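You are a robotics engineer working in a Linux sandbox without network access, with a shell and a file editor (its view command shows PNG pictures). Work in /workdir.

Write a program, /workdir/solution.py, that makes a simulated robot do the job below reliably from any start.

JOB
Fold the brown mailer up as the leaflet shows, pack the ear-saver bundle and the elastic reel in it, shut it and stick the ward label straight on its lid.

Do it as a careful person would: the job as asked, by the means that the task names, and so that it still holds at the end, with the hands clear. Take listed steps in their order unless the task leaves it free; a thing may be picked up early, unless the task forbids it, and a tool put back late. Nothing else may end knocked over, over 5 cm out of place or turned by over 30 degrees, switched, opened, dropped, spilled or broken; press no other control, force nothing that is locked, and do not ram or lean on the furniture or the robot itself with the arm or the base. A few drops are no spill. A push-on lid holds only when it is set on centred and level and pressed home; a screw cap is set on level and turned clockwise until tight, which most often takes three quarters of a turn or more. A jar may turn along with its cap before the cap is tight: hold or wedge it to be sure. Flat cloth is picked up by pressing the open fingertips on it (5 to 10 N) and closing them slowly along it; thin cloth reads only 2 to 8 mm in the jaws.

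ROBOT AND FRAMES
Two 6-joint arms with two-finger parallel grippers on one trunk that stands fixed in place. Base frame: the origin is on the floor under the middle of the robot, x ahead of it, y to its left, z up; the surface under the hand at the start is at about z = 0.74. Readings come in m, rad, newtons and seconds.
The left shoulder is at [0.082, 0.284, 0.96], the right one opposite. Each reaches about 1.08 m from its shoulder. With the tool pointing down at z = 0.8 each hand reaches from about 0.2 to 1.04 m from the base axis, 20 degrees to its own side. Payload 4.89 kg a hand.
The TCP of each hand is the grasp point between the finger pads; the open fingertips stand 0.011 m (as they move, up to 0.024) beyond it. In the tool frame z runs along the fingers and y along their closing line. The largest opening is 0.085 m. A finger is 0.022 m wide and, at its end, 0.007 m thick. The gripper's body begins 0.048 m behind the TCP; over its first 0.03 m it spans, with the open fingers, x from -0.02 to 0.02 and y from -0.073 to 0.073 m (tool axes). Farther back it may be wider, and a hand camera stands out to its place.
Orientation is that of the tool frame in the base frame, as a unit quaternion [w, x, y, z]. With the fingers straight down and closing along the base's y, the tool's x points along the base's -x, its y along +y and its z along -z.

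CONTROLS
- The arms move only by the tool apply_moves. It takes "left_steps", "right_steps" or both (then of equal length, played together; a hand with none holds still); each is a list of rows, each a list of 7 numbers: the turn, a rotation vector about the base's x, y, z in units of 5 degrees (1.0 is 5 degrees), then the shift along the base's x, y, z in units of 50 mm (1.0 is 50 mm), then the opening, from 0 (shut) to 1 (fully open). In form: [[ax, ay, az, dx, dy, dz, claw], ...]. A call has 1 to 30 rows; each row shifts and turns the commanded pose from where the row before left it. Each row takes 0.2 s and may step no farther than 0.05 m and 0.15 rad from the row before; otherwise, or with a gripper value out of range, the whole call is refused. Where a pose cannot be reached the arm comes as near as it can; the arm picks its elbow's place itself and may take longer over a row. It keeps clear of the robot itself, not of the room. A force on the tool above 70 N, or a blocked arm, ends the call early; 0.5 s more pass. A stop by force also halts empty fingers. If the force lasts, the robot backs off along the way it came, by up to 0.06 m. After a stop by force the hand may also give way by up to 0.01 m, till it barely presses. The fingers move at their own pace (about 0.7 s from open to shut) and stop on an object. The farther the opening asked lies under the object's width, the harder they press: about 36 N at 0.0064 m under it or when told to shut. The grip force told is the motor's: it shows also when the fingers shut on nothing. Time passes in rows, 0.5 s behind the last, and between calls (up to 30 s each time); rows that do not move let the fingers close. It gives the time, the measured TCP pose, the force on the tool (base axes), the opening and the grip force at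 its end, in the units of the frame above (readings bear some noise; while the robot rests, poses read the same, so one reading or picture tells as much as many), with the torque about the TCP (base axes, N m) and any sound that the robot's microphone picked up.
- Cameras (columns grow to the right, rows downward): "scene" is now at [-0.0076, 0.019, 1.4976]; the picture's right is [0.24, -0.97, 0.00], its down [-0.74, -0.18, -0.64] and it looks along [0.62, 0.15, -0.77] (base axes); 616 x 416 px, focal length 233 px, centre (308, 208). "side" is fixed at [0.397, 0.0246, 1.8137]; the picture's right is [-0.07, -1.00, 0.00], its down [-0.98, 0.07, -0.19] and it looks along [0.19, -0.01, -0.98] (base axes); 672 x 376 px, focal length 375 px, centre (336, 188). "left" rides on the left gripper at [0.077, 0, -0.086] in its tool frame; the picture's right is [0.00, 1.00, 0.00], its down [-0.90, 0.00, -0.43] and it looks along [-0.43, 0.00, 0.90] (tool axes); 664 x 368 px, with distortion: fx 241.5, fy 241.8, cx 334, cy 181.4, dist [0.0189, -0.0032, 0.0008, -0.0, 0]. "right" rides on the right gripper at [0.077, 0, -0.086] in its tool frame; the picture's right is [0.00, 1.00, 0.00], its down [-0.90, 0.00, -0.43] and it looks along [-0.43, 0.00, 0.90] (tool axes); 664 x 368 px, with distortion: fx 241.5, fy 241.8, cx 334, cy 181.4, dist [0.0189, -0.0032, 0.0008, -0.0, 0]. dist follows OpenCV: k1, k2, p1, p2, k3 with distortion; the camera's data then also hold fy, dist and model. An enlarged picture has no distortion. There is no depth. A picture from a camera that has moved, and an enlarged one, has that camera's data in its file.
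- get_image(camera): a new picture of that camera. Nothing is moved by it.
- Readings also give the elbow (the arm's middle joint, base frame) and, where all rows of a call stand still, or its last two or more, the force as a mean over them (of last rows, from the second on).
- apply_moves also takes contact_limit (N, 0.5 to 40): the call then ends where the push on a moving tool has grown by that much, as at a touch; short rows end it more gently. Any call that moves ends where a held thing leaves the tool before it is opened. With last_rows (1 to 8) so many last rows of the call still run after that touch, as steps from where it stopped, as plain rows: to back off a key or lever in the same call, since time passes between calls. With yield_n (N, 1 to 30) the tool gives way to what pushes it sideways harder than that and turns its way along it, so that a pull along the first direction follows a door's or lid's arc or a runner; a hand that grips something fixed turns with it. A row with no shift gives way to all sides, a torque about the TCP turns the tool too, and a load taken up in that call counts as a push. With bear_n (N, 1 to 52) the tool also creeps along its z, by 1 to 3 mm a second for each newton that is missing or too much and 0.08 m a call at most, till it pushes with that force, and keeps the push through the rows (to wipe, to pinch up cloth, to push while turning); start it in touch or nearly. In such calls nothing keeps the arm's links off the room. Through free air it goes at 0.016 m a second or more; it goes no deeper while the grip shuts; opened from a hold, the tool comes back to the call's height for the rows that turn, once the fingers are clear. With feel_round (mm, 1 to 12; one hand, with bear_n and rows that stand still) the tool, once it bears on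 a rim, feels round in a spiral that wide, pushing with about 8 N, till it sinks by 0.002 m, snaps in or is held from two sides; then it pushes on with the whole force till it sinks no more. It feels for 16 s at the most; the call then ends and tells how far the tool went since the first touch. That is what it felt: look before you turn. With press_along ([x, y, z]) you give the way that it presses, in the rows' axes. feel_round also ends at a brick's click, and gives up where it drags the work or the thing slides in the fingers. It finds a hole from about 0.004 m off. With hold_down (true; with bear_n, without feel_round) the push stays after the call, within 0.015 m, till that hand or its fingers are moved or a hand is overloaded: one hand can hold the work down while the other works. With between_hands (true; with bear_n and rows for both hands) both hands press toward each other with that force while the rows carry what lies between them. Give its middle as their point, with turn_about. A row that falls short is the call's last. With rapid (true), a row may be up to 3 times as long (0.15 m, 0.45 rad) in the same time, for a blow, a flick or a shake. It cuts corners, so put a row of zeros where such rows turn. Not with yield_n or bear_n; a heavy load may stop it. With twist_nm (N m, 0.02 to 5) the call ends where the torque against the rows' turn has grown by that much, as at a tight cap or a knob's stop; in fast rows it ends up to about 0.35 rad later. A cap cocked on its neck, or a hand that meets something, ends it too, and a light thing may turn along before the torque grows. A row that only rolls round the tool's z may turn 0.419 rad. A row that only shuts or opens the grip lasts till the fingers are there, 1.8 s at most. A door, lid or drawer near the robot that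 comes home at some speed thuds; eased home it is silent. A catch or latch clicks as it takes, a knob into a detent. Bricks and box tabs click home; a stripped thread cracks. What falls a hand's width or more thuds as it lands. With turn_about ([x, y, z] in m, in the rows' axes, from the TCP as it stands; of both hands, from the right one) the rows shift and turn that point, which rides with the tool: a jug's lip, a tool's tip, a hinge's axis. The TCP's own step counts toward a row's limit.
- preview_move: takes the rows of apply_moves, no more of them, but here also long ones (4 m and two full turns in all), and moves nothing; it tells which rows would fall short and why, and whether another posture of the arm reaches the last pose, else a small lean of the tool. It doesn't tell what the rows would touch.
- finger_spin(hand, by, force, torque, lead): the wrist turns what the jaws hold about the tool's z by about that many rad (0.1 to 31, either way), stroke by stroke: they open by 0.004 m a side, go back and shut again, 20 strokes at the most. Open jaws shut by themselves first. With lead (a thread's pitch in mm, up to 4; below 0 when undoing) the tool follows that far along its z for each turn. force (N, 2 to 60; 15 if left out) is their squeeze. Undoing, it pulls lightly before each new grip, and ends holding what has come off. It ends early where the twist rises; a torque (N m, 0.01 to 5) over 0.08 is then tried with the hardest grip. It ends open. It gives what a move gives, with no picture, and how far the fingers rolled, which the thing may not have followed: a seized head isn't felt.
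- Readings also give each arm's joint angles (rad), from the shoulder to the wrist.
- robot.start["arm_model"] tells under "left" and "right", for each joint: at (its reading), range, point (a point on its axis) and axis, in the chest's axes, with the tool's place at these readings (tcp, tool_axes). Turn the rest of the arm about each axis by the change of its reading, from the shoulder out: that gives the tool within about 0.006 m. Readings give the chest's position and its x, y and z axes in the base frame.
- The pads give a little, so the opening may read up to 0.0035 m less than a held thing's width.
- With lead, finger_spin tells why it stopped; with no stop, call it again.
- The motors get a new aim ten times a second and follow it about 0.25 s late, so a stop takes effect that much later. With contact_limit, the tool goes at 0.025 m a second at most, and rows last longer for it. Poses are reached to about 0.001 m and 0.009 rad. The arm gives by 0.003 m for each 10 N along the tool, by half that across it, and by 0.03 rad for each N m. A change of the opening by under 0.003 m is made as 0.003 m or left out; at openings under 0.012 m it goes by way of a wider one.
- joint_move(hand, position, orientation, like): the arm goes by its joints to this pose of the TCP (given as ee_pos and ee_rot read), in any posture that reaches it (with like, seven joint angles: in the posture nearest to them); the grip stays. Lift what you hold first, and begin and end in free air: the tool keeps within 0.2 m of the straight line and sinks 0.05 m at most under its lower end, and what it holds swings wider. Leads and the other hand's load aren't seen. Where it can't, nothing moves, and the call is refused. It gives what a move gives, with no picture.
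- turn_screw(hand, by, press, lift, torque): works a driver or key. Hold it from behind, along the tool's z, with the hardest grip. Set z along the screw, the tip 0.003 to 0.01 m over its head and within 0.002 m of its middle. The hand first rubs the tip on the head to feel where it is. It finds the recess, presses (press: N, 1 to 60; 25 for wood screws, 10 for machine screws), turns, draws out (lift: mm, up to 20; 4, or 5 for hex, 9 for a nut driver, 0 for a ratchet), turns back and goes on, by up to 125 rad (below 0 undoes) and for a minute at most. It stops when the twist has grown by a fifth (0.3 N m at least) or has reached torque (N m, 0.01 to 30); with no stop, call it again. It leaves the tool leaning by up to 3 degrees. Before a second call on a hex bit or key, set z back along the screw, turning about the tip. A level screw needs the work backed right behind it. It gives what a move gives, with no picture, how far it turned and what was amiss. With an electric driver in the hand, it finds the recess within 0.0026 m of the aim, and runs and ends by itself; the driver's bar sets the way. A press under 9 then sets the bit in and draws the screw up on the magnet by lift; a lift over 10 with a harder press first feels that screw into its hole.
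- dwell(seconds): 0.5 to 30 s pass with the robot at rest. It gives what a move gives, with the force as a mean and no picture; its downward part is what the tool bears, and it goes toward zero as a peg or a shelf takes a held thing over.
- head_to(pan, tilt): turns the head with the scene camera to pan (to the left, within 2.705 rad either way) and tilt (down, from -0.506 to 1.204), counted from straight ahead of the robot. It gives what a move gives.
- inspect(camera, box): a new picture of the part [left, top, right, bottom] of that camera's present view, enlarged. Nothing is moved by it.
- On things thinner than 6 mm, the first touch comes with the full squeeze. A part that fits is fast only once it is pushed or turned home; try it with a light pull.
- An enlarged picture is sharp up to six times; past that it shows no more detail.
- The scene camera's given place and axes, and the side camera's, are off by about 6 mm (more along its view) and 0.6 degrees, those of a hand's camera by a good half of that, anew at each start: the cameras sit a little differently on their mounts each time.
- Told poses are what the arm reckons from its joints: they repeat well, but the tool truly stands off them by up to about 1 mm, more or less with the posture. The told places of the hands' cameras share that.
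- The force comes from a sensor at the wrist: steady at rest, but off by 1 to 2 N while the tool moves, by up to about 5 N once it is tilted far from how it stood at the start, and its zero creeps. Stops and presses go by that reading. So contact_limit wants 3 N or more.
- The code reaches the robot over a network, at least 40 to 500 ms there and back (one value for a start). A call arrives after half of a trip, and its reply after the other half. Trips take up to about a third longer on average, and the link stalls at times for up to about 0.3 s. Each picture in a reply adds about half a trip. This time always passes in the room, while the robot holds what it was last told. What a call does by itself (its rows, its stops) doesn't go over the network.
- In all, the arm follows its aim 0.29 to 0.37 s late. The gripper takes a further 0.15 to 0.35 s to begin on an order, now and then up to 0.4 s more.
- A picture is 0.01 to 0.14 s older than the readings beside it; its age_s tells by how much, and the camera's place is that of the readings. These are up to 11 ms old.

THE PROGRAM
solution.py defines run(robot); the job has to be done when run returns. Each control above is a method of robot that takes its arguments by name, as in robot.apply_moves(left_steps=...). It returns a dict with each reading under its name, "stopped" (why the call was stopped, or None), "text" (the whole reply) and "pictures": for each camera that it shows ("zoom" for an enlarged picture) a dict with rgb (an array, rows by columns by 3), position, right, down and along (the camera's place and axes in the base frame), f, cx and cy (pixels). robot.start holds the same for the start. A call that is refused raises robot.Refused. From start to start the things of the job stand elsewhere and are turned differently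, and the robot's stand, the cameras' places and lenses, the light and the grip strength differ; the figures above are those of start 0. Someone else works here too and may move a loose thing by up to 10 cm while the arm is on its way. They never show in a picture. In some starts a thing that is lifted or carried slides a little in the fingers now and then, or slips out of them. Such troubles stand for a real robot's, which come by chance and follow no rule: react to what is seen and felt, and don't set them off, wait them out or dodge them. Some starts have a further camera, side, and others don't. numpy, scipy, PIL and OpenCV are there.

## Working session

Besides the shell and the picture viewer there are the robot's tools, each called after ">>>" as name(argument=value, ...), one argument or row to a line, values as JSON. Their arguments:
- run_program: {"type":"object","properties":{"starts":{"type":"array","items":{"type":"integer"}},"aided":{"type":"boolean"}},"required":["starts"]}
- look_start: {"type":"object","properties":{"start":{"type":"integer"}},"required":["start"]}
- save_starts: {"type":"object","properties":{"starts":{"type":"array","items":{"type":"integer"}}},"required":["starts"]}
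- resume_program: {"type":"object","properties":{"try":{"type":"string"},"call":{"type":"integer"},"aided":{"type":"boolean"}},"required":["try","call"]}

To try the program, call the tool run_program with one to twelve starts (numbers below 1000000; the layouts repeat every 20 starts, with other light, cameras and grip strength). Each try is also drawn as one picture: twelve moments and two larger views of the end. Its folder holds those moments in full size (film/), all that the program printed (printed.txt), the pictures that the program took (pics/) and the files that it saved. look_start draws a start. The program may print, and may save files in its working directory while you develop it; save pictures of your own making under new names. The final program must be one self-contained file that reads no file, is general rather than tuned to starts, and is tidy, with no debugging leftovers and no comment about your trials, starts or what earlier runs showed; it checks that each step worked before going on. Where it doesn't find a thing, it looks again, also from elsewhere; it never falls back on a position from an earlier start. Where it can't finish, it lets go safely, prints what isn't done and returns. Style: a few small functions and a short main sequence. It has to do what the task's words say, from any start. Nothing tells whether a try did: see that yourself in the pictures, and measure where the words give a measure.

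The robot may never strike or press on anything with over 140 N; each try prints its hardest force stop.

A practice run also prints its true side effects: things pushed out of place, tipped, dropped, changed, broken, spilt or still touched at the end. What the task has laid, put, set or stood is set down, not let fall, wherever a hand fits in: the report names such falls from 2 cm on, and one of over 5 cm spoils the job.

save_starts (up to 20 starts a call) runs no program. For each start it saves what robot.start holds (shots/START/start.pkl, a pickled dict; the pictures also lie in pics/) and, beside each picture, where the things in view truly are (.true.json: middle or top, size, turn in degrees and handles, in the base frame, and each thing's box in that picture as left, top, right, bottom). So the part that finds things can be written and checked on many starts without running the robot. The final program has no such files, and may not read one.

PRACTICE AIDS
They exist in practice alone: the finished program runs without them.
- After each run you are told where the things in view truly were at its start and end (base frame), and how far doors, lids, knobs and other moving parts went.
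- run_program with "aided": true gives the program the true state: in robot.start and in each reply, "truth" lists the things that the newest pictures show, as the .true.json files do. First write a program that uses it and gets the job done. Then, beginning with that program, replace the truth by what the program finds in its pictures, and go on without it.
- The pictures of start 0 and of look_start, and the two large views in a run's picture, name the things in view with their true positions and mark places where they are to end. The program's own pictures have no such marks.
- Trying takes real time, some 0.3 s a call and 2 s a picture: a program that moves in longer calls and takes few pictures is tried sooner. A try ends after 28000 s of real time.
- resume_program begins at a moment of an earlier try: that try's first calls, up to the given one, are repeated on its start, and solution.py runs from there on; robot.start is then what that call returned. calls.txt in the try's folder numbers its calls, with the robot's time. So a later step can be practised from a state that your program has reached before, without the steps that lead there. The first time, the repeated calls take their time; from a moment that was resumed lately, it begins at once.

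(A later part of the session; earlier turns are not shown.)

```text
truly, parts that move: brown mailer left inner wall turns from 90 (shut) to 0 (open) degrees: 0 at the start, 0 to 99.4 on the way, 86.8 at the end; brown mailer left wall top turns from 90 (shut) to 0 (open) degrees: 0 at the start, -0.9 to 98.4 on the way, 92.6 at the end; brown mailer left back ear turns from 90 (shut) to 0 (open) degrees: 0 at the start, -63.1 to 151.1 on the way, 89.5 at the end; brown mailer left outer wall turns from 90 (shut) to 0 (open) degrees: -0 at the start, -0 to 90.4 on the way, 89.6 at the end; brown mailer left lid wing turns from 90 (shut) to 0 (open) degrees: 0 at the start, -0.1 to 172 on the way, 103.2 at the end; brown mailer left front ear turns from 90 (shut) to 0 (open) degrees: -0 at the start, -0 to 160.5 on the way, 89.5 at the end; brown mailer back wall turns from 90 (shut) to 0 (open) degrees: -0 at the start, -0.1 to 157.4 on the way, 90.9 at the end; brown mailer lid turns from 90 (shut) to 0 (open) degrees: -0 at the start, -1 to 91.5 on the way, 91.5 at the end

start 316: the program ran to its end; ended at 737 s after 285 calls; force stops 0; side effects: none; picture: runs/069_start316/film.png
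truly, at the start (base frame, m): brown mailer middle [0.596, -0.005, 0.741], turned -34.0 degrees; ear-saver bundle middle [0.477, 0.223, 0.749], turned 88.0 degrees; brown mailer inside top [0.599, -0.002, 0.743], turned -34.0 degrees; elastic reel middle [0.654, 0.331, 0.749], turned 51.0 degrees; ward label middle [0.968, -0.222, 0.815], turned -10.0 degrees; brown mailer tuck flap middle [0.739, 0.209, 0.741], turned to -0.0 degrees (shut 90.0, open 0.0); brown mailer left lid wing middle [0.598, 0.204, 0.741], turned to 0.0 degrees (shut 90.0, open 0.0); brown mailer front wall middle [0.548, -0.078, 0.741], turned to 0.0 degrees (shut 90.0, open 0.0); brown mailer lid middle [0.693, 0.14, 0.741], turned to -0.0 degrees (shut 90.0, open 0.0); brown mailer right front ear middle [0.652, -0.147, 0.741], turned to -0.0 degrees (shut 90.0, open 0.0); small stock carton middle [0.771, 0.544, 0.785], turned -45.0 degrees; leaflet middle [0.96, 0.281, 0.873], turned -49.0 degrees; brown mailer left back ear middle [0.541, 0.136, 0.741], turned to 0.0 degrees (shut 90.0, open 0.0); brown mailer left front ear middle [0.444, -0.008, 0.741], turned to -0.0 degrees (shut 90.0, open 0.0); brown mailer right outer wall middle [0.709, -0.08, 0.741], turned to -0.0 degrees (shut 90.0, open 0.0); brown mailer back wall middle [0.645, 0.068, 0.741], turned to -0.0 degrees (shut 90.0, open 0.0)
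truly, at the end (base frame, m): ward label middle [0.677, -0.097, 0.804], turned -79.0 degrees; brown mailer left wall top middle [0.654, 0.021, 0.804], turned to 90.5 degrees (shut 90.0, open 0.0); brown mailer right wall top middle [0.698, -0.175, 0.804], turned to 93.3 degrees (shut 90.0, open 0.0); brown mailer left outer wall middle [0.654, 0.024, 0.773], turned to 89.6 degrees (shut 90.0, open 0.0); brown mailer right outer wall middle [0.699, -0.178, 0.773], turned to 89.6 degrees (shut 90.0, open 0.0); brown mailer left lid wing middle [0.659, 0.008, 0.78], turned to 103.2 degrees (shut 90.0, open 0.0); brown mailer left inner wall middle [0.655, 0.017, 0.773], turned to 88.9 degrees (shut 90.0, open 0.0); brown mailer right lid wing middle [0.696, -0.161, 0.78], turned to 103.2 degrees (shut 90.0, open 0.0); brown mailer right inner wall middle [0.697, -0.171, 0.773], turned to 86.0 degrees (shut 90.0, open 0.0); brown mailer lid middle [0.677, -0.077, 0.802], turned to 91.5 degrees (shut 90.0, open 0.0); brown mailer front wall middle [0.621, -0.089, 0.773], turned to 89.4 degrees (shut 90.0, open 0.0); brown mailer back wall middle [0.731, -0.065, 0.773], turned to 90.9 degrees (shut 90.0, open 0.0); label feeder middle [0.978, -0.175, 0.777], turned -10.0 degrees; leaflet middle [0.96, 0.281, 0.873], turned -49.0 degrees
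truly, parts that move: brown mailer tuck flap turns from 90 (shut) to 0 (open) degrees: -0 at the start, -0 to 110.9 on the way, 88.1 at the end; brown mailer left lid wing turns from 90 (shut) to 0 (open) degrees: 0 at the start, 0 to 172 on the way, 103.2 at the end; brown mailer front wall turns from 90 (shut) to 0 (open) degrees: 0 at the start, -0.3 to 133.8 on the way, 89.4 at the end; brown mailer lid turns from 90 (shut) to 0 (open) degrees: -0 at the start, -1.4 to 91.5 on the way, 91.5 at the end; brown mailer right front ear turns from 90 (shut) to 0 (open) degrees: -0 at the start, -0.2 to 161.5 on the way, 89.5 at the end; brown mailer left back ear turns from 90 (shut) to 0 (open) degrees: 0 at the start, -63.3 to 152.9 on the way, 89.5 at the end; brown mailer left front ear turns from 90 (shut) to 0 (open) degrees: -0 at the start, -0.1 to 157.5 on the way, 89.5 at the end; brown mailer right outer wall turns from 90 (shut) to 0 (open) degrees: -0 at the start, -0 to 90.5 on the way, 89.6 at the end

start 317: the program ran to its end; ended at 675 s after 293 calls; force stops 0; side effects: none; picture: runs/069_start317/film.png
truly, at the start (base frame, m): brown mailer middle [0.6, -0.079, 0.741], turned -17.0 degrees; ear-saver bundle middle [0.386, 0.08, 0.749], turned 46.0 degrees; brown mailer inside top [0.601, -0.075, 0.743], turned -17.0 degrees; elastic reel middle [0.302, 0.121, 0.749], turned -177.0 degrees; ward label middle [0.881, -0.221, 0.815], turned -31.0 degrees; brown mailer right front ear middle [0.694, -0.199, 0.741], turned to -0.0 degrees (shut 90.0, open 0.0); brown mailer left lid wing middle [0.541, 0.122, 0.741], turned to 0.0 degrees (shut 90.0, open 0.0); brown mailer front wall middle [0.574, -0.163, 0.741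], turned to 0.0 degrees (shut 90.0, open 0.0); brown mailer tuck flap middle [0.676, 0.167, 0.741], turned to -0.0 degrees (shut 90.0, open 0.0); brown mailer left back ear middle [0.506, 0.04, 0.741], turned to 0.0 degrees (shut 90.0, open 0.0); brown mailer lid middle [0.651, 0.087, 0.741], turned to -0.0 degrees (shut 90.0, open 0.0); brown mailer right outer wall middle [0.729, -0.119, 0.741], turned to -0.0 degrees (shut 90.0, open 0.0); brown mailer right wall top middle [0.762, -0.129, 0.741], turned to 0.0 degrees (shut 90.0, open 0.0); brown mailer right inner wall middle [0.795, -0.139, 0.741], turned to 0.0 degrees (shut 90.0, open 0.0); label feeder middle [0.906, -0.18, 0.777], turned -31.0 degrees; brown mailer back wall middle [0.626, 0.005, 0.741], turned to -0.0 degrees (shut 90.0, open 0.0)
truly, at the end (base frame, m): ward label middle [0.652, -0.173, 0.804], turned -65.0 degrees; brown mailer left wall top middle [0.604, -0.061, 0.804], turned to 92.1 degrees (shut 90.0, open 0.0); brown mailer right wall top middle [0.689, -0.242, 0.804], turned to 93.7 degrees (shut 90.0, open 0.0); brown mailer left outer wall middle [0.602, -0.058, 0.773], turned to 89.6 degrees (shut 90.0, open 0.0); brown mailer right outer wall middle [0.69, -0.245, 0.773], turned to 89.6 degrees (shut 90.0, open 0.0); brown mailer left lid wing middle [0.61, -0.073, 0.78], turned to 103.2 degrees (shut 90.0, open 0.0); brown mailer left inner wall middle [0.605, -0.065, 0.773], turned to 87.3 degrees (shut 90.0, open 0.0); brown mailer right lid wing middle [0.684, -0.23, 0.78], turned to 103.2 degrees (shut 90.0, open 0.0); brown mailer right inner wall middle [0.687, -0.239, 0.773], turned to 85.7 degrees (shut 90.0, open 0.0); brown mailer lid middle [0.647, -0.152,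 0.802], turned to 91.5 degrees (shut 90.0, open 0.0); brown mailer front wall middle [0.595, -0.176, 0.773], turned to 89.4 degrees (shut 90.0, open 0.0); brown mailer back wall middle [0.697, -0.128, 0.773], turned to 90.9 degrees (shut 90.0, open 0.0); label feeder middle [0.904, -0.18, 0.777], turned -32.0 degrees
truly, parts that move: brown mailer right front ear turns from 90 (shut) to 0 (open) degrees: -0 at the start, -0.8 to 162.8 on the way, 89.5 at the end; brown mailer left lid wing turns from 90 (shut) to 0 (open) degrees: 0 at the start, 0 to 172 on the way, 103.2 at the end; brown mailer front wall turns from 90 (shut) to 0 (open) degrees: 0 at the start, 0 to 134.6 on the way, 89.4 at the end; brown mailer tuck flap turns from 90 (shut) to 0 (open) degrees: -0 at the start, -0 to 111.4 on the way, 88.1 at the end; brown mailer left back ear turns from 90 (shut) to 0 (open) degrees: 0 at the start, -62.2 to 153.3 on the way, 89.5 at the end; brown mailer lid turns from 90 (shut) to 0 (open) degrees: -0 at the start, -1.4 to 91.5 on the way, 91.5 at the end; brown mailer right outer wall turns from 90 (shut) to 0 (open) degrees: -0 at the start, -0 to 90.4 on the way, 89.6 at the end; brown mailer right wall top turns from 90 (shut) to 0 (open) degrees: 0 at the start, -0.9 to 98.5 on the way, 93.7 at the end

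start 318: the program ran to its end; ended at 620 s after 275 calls; force stops 0; side effects: none; picture: runs/069_start318/film.png
truly, at the start (base frame, m): brown mailer middle [0.679, -0.145, 0.741], turned -23.0 degrees; ear-saver bundle middle [0.413, 0.127, 0.749], turned 115.0 degrees; brown mailer inside top [0.681, -0.141, 0.743], turned -23.0 degrees; elastic reel middle [0.483, 0.216, 0.749], turned 97.0 degrees; ward label middle [0.88, -0.427, 0.815], turned -16.0 degrees; brown mailer left lid wing middle [0.643, 0.062, 0.741], turned to 0.0 degrees (shut 90.0, open 0.0); brown mailer front wall middle [0.644, -0.225, 0.741], turned to 0.0 degrees (shut 90.0, open 0.0); brown mailer left back ear middle [0.599, -0.015, 0.741], turned to 0.0 degrees (shut 90.0, open 0.0); brown mailer right front ear middle [0.759, -0.274, 0.741], turned to -0.0 degrees (shut 90.0, open 0.0); brown mailer left inner wall middle [0.492, -0.063, 0.741], turned to 0.0 degrees (shut 90.0, open 0.0); brown mailer left front ear middle [0.53, -0.174, 0.741], turned to -0.0 degrees (shut 90.0, open 0.0); brown mailer left wall top middle [0.523, -0.077, 0.741], turned to 0.0 degrees (shut 90.0, open 0.0); brown mailer left outer wall middle [0.555, -0.091, 0.741], turned to -0.0 degrees (shut 90.0, open 0.0); brown mailer lid middle [0.748, 0.016, 0.741], turned to -0.0 degrees (shut 90.0, open 0.0); brown mailer tuck flap middle [0.781, 0.092, 0.741], turned to -0.0 degrees (shut 90.0, open 0.0); brown mailer right outer wall middle [0.803, -0.198, 0.741], turned to -0.0 degrees (shut 90.0, open 0.0)
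truly, at the end (base frame, m): ward label middle [0.627, -0.124, 0.804], turned -80.0 degrees; brown mailer left wall top middle [0.61, -0.005, 0.804], turned to 92.4 degrees (shut 90.0, open 0.0); brown mailer right wall top middle [0.644, -0.203, 0.804], turned to 93.7 degrees (shut 90.0, open 0.0); brown mailer left outer wall middle [0.61, -0.002, 0.773], turned to 89.6 degrees (shut 90.0, open 0.0); brown mailer right outer wall middle [0.644, -0.206, 0.773], turned to 89.6 degrees (shut 90.0, open 0.0); brown mailer left lid wing middle [0.614, -0.018, 0.78], turned to 103.2 degrees (shut 90.0, open 0.0); brown mailer left inner wall middle [0.611, -0.009, 0.773], turned to 87.0 degrees (shut 90.0, open 0.0); brown mailer right lid wing middle [0.643, -0.189, 0.78], turned to 103.2 degrees (shut 90.0, open 0.0); brown mailer right inner wall middle [0.643, -0.199, 0.773], turned to 85.7 degrees (shut 90.0, open 0.0); brown mailer lid middle [0.628, -0.104, 0.802], turned to 91.5 degrees (shut 90.0, open 0.0); brown mailer front wall middle [0.571, -0.114, 0.773], turned to 89.4 degrees (shut 90.0, open 0.0); brown mailer back wall middle [0.682, -0.095, 0.773], turned to 90.9 degrees (shut 90.0, open 0.0); label feeder middle [0.893, -0.381, 0.777], turned -16.0 degrees
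truly, parts that move: brown mailer left lid wing turns from 90 (shut) to 0 (open) degrees: 0 at the start, -0.1 to 172 on the way, 103.2 at the end; brown mailer front wall turns from 90 (shut) to 0 (open) degrees: 0 at the start, 0 to 134.5 on the way, 89.4 at the end; brown mailer left back ear turns from 90 (shut) to 0 (open) degrees: 0 at the start, -60.8 to 153.9 on the way, 89.5 at the end; brown mailer right front ear turns from 90 (shut) to 0 (open) degrees: -0 at the start, -0.6 to 160.4 on the way, 89.5 at the end; brown mailer left inner wall turns from 90 (shut) to 0 (open) degrees: 0 at the start, 0 to 97.7 on the way, 87 at the end; brown mailer left front ear turns from 90 (shut) to 0 (open) degrees: -0 at the start, -0.6 to 157.5 on the way, 89.5 at the end; brown mailer left wall top turns from 90 (shut) to 0 (open) degrees: 0 at the start, 0 to 98.3 on the way, 92.4 at the end; brown mailer left outer wall turns from 90 (shut) to 0 (open) degrees: -0 at the start, -0 to 90.4 on the way, 89.6 at the end

start 319: the program ran to its end; ended at 556 s after 256 calls; force stops 0; side effects: none; picture: runs/069_start319/film.png
truly, at the start (base frame, m): brown mailer middle [0.592, -0.087, 0.741], turned -51.0 degrees; ear-saver bundle middle [0.576, 0.174, 0.749], turned -131.0 degrees; brown mailer inside top [0.595, -0.085, 0.743], turned -51.0 degrees; elastic reel middle [0.395, 0.162, 0.749], turned 111.0 degrees; ward label middle [0.859, -0.359, 0.815], turned -59.0 degrees; brown mailer left inner wall middle [0.463, 0.071, 0.741], turned to 0.0 degrees (shut 90.0, open 0.0); brown mailer left back ear middle [0.58, 0.064, 0.741], turned to 0.0 degrees (shut 90.0, open 0.0); brown mailer right front ear middle [0.604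, -0.239, 0.741], turned to -0.0 degrees (shut 90.0, open 0.0); brown mailer left lid wing middle [0.655, 0.112, 0.741], turned to 0.0 degrees (shut 90.0, open 0.0); brown mailer left wall top middle [0.485, 0.044, 0.741], turned to 0.0 degrees (shut 90.0, open 0.0); brown mailer left outer wall middle [0.507, 0.017, 0.741], turned to -0.0 degrees (shut 90.0, open 0.0); brown mailer right wall top middle [0.7, -0.219, 0.741], turned to 0.0 degrees (shut 90.0, open 0.0); brown mailer right outer wall middle [0.677, -0.192, 0.741], turned to -0.0 degrees (shut 90.0, open 0.0); brown mailer right inner wall middle [0.721, -0.246, 0.741], turned to 0.0 degrees (shut 90.0, open 0.0); brown mailer front wall middle [0.524, -0.143, 0.741], turned to 0.0 degrees (shut 90.0, open 0.0); brown mailer left front ear middle [0.446, -0.045, 0.741], turned to -0.0 degrees (shut 90.0, open 0.0)
truly, at the end (base frame, m): ward label middle [0.592, -0.174, 0.804], turned -71.0 degrees; brown mailer left wall top middle [0.561, -0.057, 0.804], turned to 92.3 degrees (shut 90.0, open 0.0); brown mailer right wall top middle [0.618, -0.249, 0.804], turned to 92.9 degrees (shut 90.0, open 0.0); brown mailer left outer wall middle [0.56, -0.054, 0.773], turned to 89.6 degrees (shut 90.0, open 0.0); brown mailer right outer wall middle [0.619, -0.252, 0.773], turned to 89.6 degrees (shut 90.0, open 0.0); brown mailer left lid wing middle [0.566, -0.07, 0.78], turned to 103.2 degrees (shut 90.0, open 0.0); brown mailer right lid wing middle [0.615, -0.236, 0.78], turned to 103.2 degrees (shut 90.0, open 0.0); brown mailer left inner wall middle [0.562, -0.061, 0.773], turned to 87.1 degrees (shut 90.0, open 0.0); brown mailer right inner wall middle [0.617, -0.245, 0.773], turned to 86.5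 degrees (shut 90.0, open 0.0); brown mailer lid middle [0.59, -0.153, 0.802], turned to 91.5 degrees (shut 90.0, open 0.0); brown mailer front wall middle [0.535, -0.169, 0.773], turned to 89.4 degrees (shut 90.0, open 0.0); brown mailer back wall middle [0.643, -0.137, 0.773], turned to 90.9 degrees (shut 90.0, open 0.0); label feeder middle [0.9, -0.335, 0.777], turned -59.0 degrees
truly, parts that move: brown mailer left inner wall turns from 90 (shut) to 0 (open) degrees: 0 at the start, 0 to 99.7 on the way, 87.1 at the end; brown mailer left back ear turns from 90 (shut) to 0 (open) degrees: 0 at the start, -63 to 152.1 on the way, 89.5 at the end; brown mailer right front ear turns from 90 (shut) to 0 (open) degrees: -0 at the start, -0.1 to 164 on the way, 89.5 at the end; brown mailer left lid wing turns from 90 (shut) to 0 (open) degrees: 0 at the start, 0 to 172 on the way, 103.2 at the end; brown mailer left wall top turns from 90 (shut) to 0 (open) degrees: 0 at the start, 0 to 97 on the way, 92.3 at the end; brown mailer left outer wall turns from 90 (shut) to 0 (open) degrees: -0 at the start, -0 to 90.4 on the way, 89.6 at the end; brown mailer right wall top turns from 90 (shut) to 0 (open) degrees: 0 at the start, -1 to 99.3 on the way, 92.9 at the end; brown mailer right outer wall turns from 90 (shut) to 0 (open) degrees: -0 at the start, -0 to 90.4 on the way, 89.6 at the end

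start 320: the program ran to its end; ended at 682 s after 293 calls; force stops 0; side effects: none; picture: runs/069_start320/film.png
truly, at the start (base frame, m): brown mailer middle [0.655, 0.12, 0.741], turned 78.0 degrees; ear-saver bundle middle [0.432, 0.421, 0.749], turned 24.0 degrees; brown mailer inside top [0.652, 0.12, 0.743], turned 78.0 degrees; elastic reel middle [0.528, 0.384, 0.749], turned -62.0 degrees; ward label middle [0.84, -0.185, 0.815], turned -45.0 degrees; brown mailer left inner wall middle [0.612, -0.08, 0.741], turned to 0.0 degrees (shut 90.0, open 0.0); small stock carton middle [0.7, 0.615, 0.785], turned -45.0 degrees; brown mailer left wall top middle [0.619, -0.046, 0.741], turned to 0.0 degrees (shut 90.0, open 0.0); brown mailer left outer wall middle [0.627, -0.012, 0.741], turned to -0.0 degrees (shut 90.0, open 0.0); brown mailer left front ear middle [0.714, -0.021, 0.741], turned to -0.0 degrees (shut 90.0, open 0.0); brown mailer left back ear middle [0.544, 0.016, 0.741], turned to 0.0 degrees (shut 90.0, open 0.0); label feeder middle [0.874, -0.151, 0.777], turned -45.0 degrees; brown mailer right inner wall middle [0.699, 0.319, 0.741], turned to 0.0 degrees (shut 90.0, open 0.0); brown mailer left lid wing middle [0.46, 0.044, 0.741], turned to 0.0 degrees (shut 90.0, open 0.0); brown mailer front wall middle [0.741, 0.101, 0.741], turned to 0.0 degrees (shut 90.0, open 0.0); brown mailer right wall top middle [0.692, 0.285, 0.741], turned to 0.0 degrees (shut 90.0, open 0.0)
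truly, at the end (base frame, m): ward label middle [0.594, -0.021, 0.804], turned -86.0 degrees; brown mailer left wall top middle [0.587, 0.099, 0.804], turned to 92.1 degrees (shut 90.0, open 0.0); brown mailer right wall top middle [0.604, -0.1, 0.804], turned to 93.9 degrees (shut 90.0, open 0.0); brown mailer left outer wall middle [0.587, 0.103, 0.773], turned to 89.6 degrees (shut 90.0, open 0.0); brown mailer right outer wall middle [0.604, -0.104, 0.773], turned to 89.6 degrees (shut 90.0, open 0.0); brown mailer left lid wing middle [0.589, 0.086, 0.78], turned to 103.2 degrees (shut 90.0, open 0.0); brown mailer left inner wall middle [0.587, 0.096, 0.773], turned to 87.2 degrees (shut 90.0, open 0.0); brown mailer right lid wing middle [0.604, -0.087, 0.78], turned to 103.2 degrees (shut 90.0, open 0.0); brown mailer right inner wall middle [0.603, -0.097, 0.773], turned to 85.4 degrees (shut 90.0, open 0.0); brown mailer lid middle [0.596, 0.0, 0.802], turned to 91.5 degrees (shut 90.0, open 0.0); brown mailer front wall middle [0.539, -0.005, 0.773], turned to 89.4 degrees (shut 90.0, open 0.0); brown mailer back wall middle [0.651, 0.004, 0.773], turned to 90.9 degrees (shut 90.0, open 0.0); label feeder middle [0.874, -0.151, 0.777], turned -45.0 degrees
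truly, parts that move: brown mailer left inner wall turns from 90 (shut) to 0 (open) degrees: 0 at the start, 0 to 99.8 on the way, 87.2 at the end; brown mailer left wall top turns from 90 (shut) to 0 (open) degrees: 0 at the start, 0 to 98.2 on the way, 92.1 at the end; brown mailer left outer wall turns from 90 (shut) to 0 (open) degrees: -0 at the start, -0 to 90.4 on the way, 89.6 at the end; brown mailer left front ear turns from 90 (shut) to 0 (open) degrees: -0 at the start, -0.2 to 161.1 on the way, 89.5 at the end; brown mailer left back ear turns from 90 (shut) to 0 (open) degrees: 0 at the start, -62.9 to 153.1 on the way, 89.5 at the end; brown mailer right inner wall turns from 90 (shut) to 0 (open) degrees: 0 at the start, 0 to 100 on the way, 85.4 at the end; brown mailer left lid wing turns from 90 (shut) to 0 (open) degrees: 0 at the start, -0.1 to 172 on the way, 103.2 at the end; brown mailer front wall turns from 90 (shut) to 0 (open) degrees: 0 at the start, 0 to 134.2 on the way, 89.4 at the end
```

```bash
cd /workdir/dev; ./lq | grep -v "find feeder" | sed -e 's/the force on the tool passed its limit at//' | awk '/ label /{printf " L%s%s%s", $3,","$4,","$5; if (NF>5) printf " %s", $6; next}{printf "\n%s", substr($0,1,250)}'
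```

```text
069_start310 |0:7 d  [577 -46 336] 1 Lroom11 |1:64  [594 -118 284] -1 c2 c2 |2:156  [595 -120 283] (-1,(1,-1,24),-1) |3:193 |4:236  L[2.5,3.2,1.0] L[-3.7,1.0,-0.2] L[1.3,0.3,0.1] |5:272
069_start312 |0:7 d d  [444 -285 254] -1 Lfar12,Lroom11 |1:74  [509 -215 266] -1 c2 c2 |2:160 
  #176 carried reel [372 -301 180]  [550 -125 251] (-1,(1,-1,24),-1) |3:226 |4:269  L[3.0,3.7,1.0] L[-4.3,2.1,0.4] L[1.7,-0.8,-0.5] |5:305
069_start314 |0:7 d d  [528 49 291] -1 |1:74 
  #84 meas [552 -26 279] q0.43 err[-0.5 3.1 1.0]  [552 -26 279] -1 Lroom7,Rroom3 c2 c2 |2:159  [550 -28 278] (-1,(1,1,24),-1) |3:196 |4:239  L[-1.5,3.0,-0.7] L[3.3,4.9,-5.6] L[0.1,1.1,-0.4] |5:275
069_start315 |0:7 d d d d d d d  [563 -74 248] -1 Lroom12 |1:124  [587 -143 288] -1 c2 c2 |2:208  [587 -146 287] (1,(1,-1,24),-1) Rnear15 |3:245 |4:288  L[1.8,3.4,1.0] L[-5.8,1.3,-1.3] L[1.9,0.8,0.4] |5:324
069_start316 |0:7 d d d  [624 -8 260] -1 |1:84  [668 -74 283] -1 c2 c2 |2:169  [669 -76 282] (-1,(1,-1,24),-1) |3:206 |4:249  L[3.4,3.9,1.8] L[-5.7,2.1,1.2] L[0.7,0.1,-1.1] |5:285
069_start317 |0:7 d d d  [595 -85 316] 1 |1:84  [639 -150 295] -1 tip8,Rroom11 c2 c2 |2:177  [642 -153 294] (-1,(1,1,24),-1) |3:214 |4:257  L[0.1,3.3,-0.2] L[0.4,4.2,-1.1] L[1.4,-0.0,-0.7] |5:293
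069_start318 |0:7 d  [665 -90 325] 1 sup13,Rroom10 |1:64  [621 -103 281] -1 Lroom11,Rroom10 c2 c2 |2:159  [624 -106 280] (-1,(1,-1,24),-1) |3:196 |4:239  L[2.9,3.4,0.7] L[-2.9,2.6,1.1] L[0.7,-0.2,-0.5] |5:275
069_start319 |0:7  [588 -85 309] 1 sup13,Lroom8 |1:54  [591 -150 288] -1 Lroom7,Rroom3 c2 c2 |2:138  [588 -153 287] (1,(1,-1,24),-1) Rnear12 |3:175 |4:218  L[2.7,3.1,1.3] L[-7.6,1.0,-2.0] L[1.0,-0.4,1.8] |5:256
069_start320 |0:7 d d d d  [584 71 -40] 1 Lroom11,Rroom7 |1:95 
  #105 meas [591 3 -85] q0.46 err[-0.4 -0.3 -0.3]  [591 3 -85] -1 Lroom4 c2 c2 |2:177  [593 0 -86] (-1,(1,1,24),-1) Lroom13 |3:214 |4:257  L[-1.4,3.2,-0.9] L[2.9,3.5,0.2] L[1.2,1.1,-1.0] |5:293
069_start326 |0:7 d d  [450 -275 262] -1 sup3,Larm5 |1:74  [412 -267 275] 1 tip15 c2 c2 |2:162  [411 -32 261] (-1,(1,1,45),-1) |3:211 |4:254  L[-2.6,2.5,-1.2] L[1.2,5.3,-6.4] L[0.8,-0.0,-0.1] |5:289
069_start333 |0:7 
  #21 carried bundle [538 -48 0] 
  #35 carried reel [656 -88 150] d d d  [376 -229 266] -1 Larm-2,Rnear-5 |1:112  [437 -379 276] -1 Rroom14 c2 c2 |2:204 
  #218 carried bundle [339 -128 60] 
  #233 carried reel [298 -287 150]  [538 -140 245] (1,(1,-1,45),-1) Rnear14 |3:283 |4:326  L[1.8,3.3,1.0] L[-4.2,1.6,0.3] L[0.7,-0.4,-1.0] |5:362
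```

```bash
cd /workdir/dev; mkdir -p bak069; cp p?_*.py bak069/; awk 'length>120{print FILENAME":"FNR": "$0}' p?_*.py
```

```text
p0_base.py:143:     return Posture(np.stack(balls, -2).astype('f'), np.array([r for *_, n, r in rods for _ in range(n)], 'f'), span, roll)
p0_base.py:147:     squares = (balls ** 2).sum(-1)[..., None] + (others ** 2).sum(-1)[..., None, :] - 2 * balls @ np.swapaxes(others, -1, -2)
p1_view.py:29:         finger = (13, half - 2, reach + 2), (13, half + 11, reach + 2), (15, half + 23, reach - 42), (15, half - 2, reach - 42)
p1_view.py:289:     fits = [fit(views, 'pale', lambda n: label_shape(frame, middle, pitch, n), guess, doubt, (14, 8, 5, 3)) for guess in guesses]
p2_moves.py:53:     Hold(pair, pair, pair, -2, 0.55) for pair in (mirrored([(140, 0)]), [(60, 190), (-60, -70)], [(-60, 190), (60, -70)])]
p2_moves.py:190:         return touching((hand * (100 + 32 * c), end * (56.5 - 32 * s), 16), np.array([hand * s, end * c, 0]), up, gap=gap)
p2_moves.py:239:     arms.move(hand, [near_crease(a) for a in (-5, 5, 15, 30, 45, 60, 75, 88)] + [inner(75, 66), inner(66, 65, 0, -8)], 10)
p2_moves.py:241:     arms.move(hand, [inner(66, 64, width, 16) for width in (58, 50, 42, 42)] + [inner(65, 54, 42, 8), inner(65, 46, 41)], 6)
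p2_moves.py:329:     arms.move(hand, [finger(*a) for a in ((92, 26, 46), (85, 27, 43), (78, 28, 40), (72, 31, 35), (67, 35, 28), (63, 40, 21),
p2_moves.py:378:     arms.move(hand, [over_tuck(hand, a, np.interp(a, (0, 50), (112, 117))) for a in (8, 16, 24, 32, 40, 48, 55, 61, 66)], 10)
p2_moves.py:382:                      ((0, 12, 60), (1, 8, 66), (2, 4, 72), (4, 0, 78), (8, 0, 80), (12, 0, 80), (16, 0, 80), (20, 0, 80))])
p3_plan.py:34:         self.things = {'tall': (self.TALL, self.distance(tall > 0)), 'robot': (60, self.distance(self.GRID[..., 0] < 160))}
p4_bench.py:31:         allowed &= np.any([np.linalg.norm(grid - shoulder, axis=-1) < 1100 for shoulder in self.arms.shoulder.values()], axis=0)
p4_bench.py:97:         numbers, _ = fit(views, 'brown', shape, [*place] + [0] * 12, [10, 10, 3] + [3, 3, 3, 0.4, 0.4, 0.4] * 2, (10, 6, 4, 3))
p4_bench.py:156:             spare = np.r_[np.hstack(rehearsal.spares(self.room, self.arms.frame.place, ignoring))[0], rehearsal.hands_apart() - 35]
p4_bench.py:169:             gaps = [np.linalg.norm(points - self.places[item][:2], axis=-1).min(1) - margin for item in set(ITEMS) - set(ignoring)]
p4_bench.py:171:             return reduce(np.minimum, [rehearsal.leeway(self.room, places, ignoring), limit(option, places), support, *gaps])
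p4_bench.py:176:             plans = [slides.best(partial(leeway, r, option, ignoring), reluctance) for r, option in zip(rehearsals, options)]
p4_bench.py:180:         rehearsals = [Rehearsal(arms.shoulder, {h: watch(h) for h in NAME}, lambda a: moves(a, option)) for option in options]
p4_bench.py:214:             support, *others = self.rehearse(start(hold, hands), lambda a: drag(a, hold, hands, toward_robot, goal)).spares(
p4_bench.py:236:             spare = self.leeway({hand: pose.above(200), -hand: self.aside(-hand)}, lambda a: a.fly(hand, [pose]), [item])
p4_bench.py:237:             return min(40, spare) - abs(self.arms.roll(hand, pose)) / 20 - np.linalg.norm(self.arms.aim(hand).p - pose.p) / 30
p4_bench.py:239:         return max((leeway(h, spot), h, tuple(spot)) for h in hands for spot in self.ways_to_grip(item, self.places[item]))
p4_bench.py:244:             self.clear_away(['reel'], self.room.distance_from(standing([block(-15, 15, -38, 38, 0, 0)], self.places[item])))
p4_bench.py:316:             reach = {h: Rehearsal(arms.shoulder, {h: grip_pose(item, (0, 0, 0))}).leeway(room, spots, [item]) for h in NAME}
p4_bench.py:320:                 worth = np.minimum(np.minimum(spare, reach[hand]), 35) - np.linalg.norm((spots - place)[:, :2], axis=1) / 40
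p5_job.py:71:     bench.folds.update({(panel, hand): 90 for panel in ('front ear', 'back ear', 'outer wall', 'wall top', 'inner wall')})
p5_job.py:109:     bench.closer, bench.peel, _ = bench.make_room(closing_moves, list(product(NAME, peels, [packer])), clear_of_peeling, 85)
```

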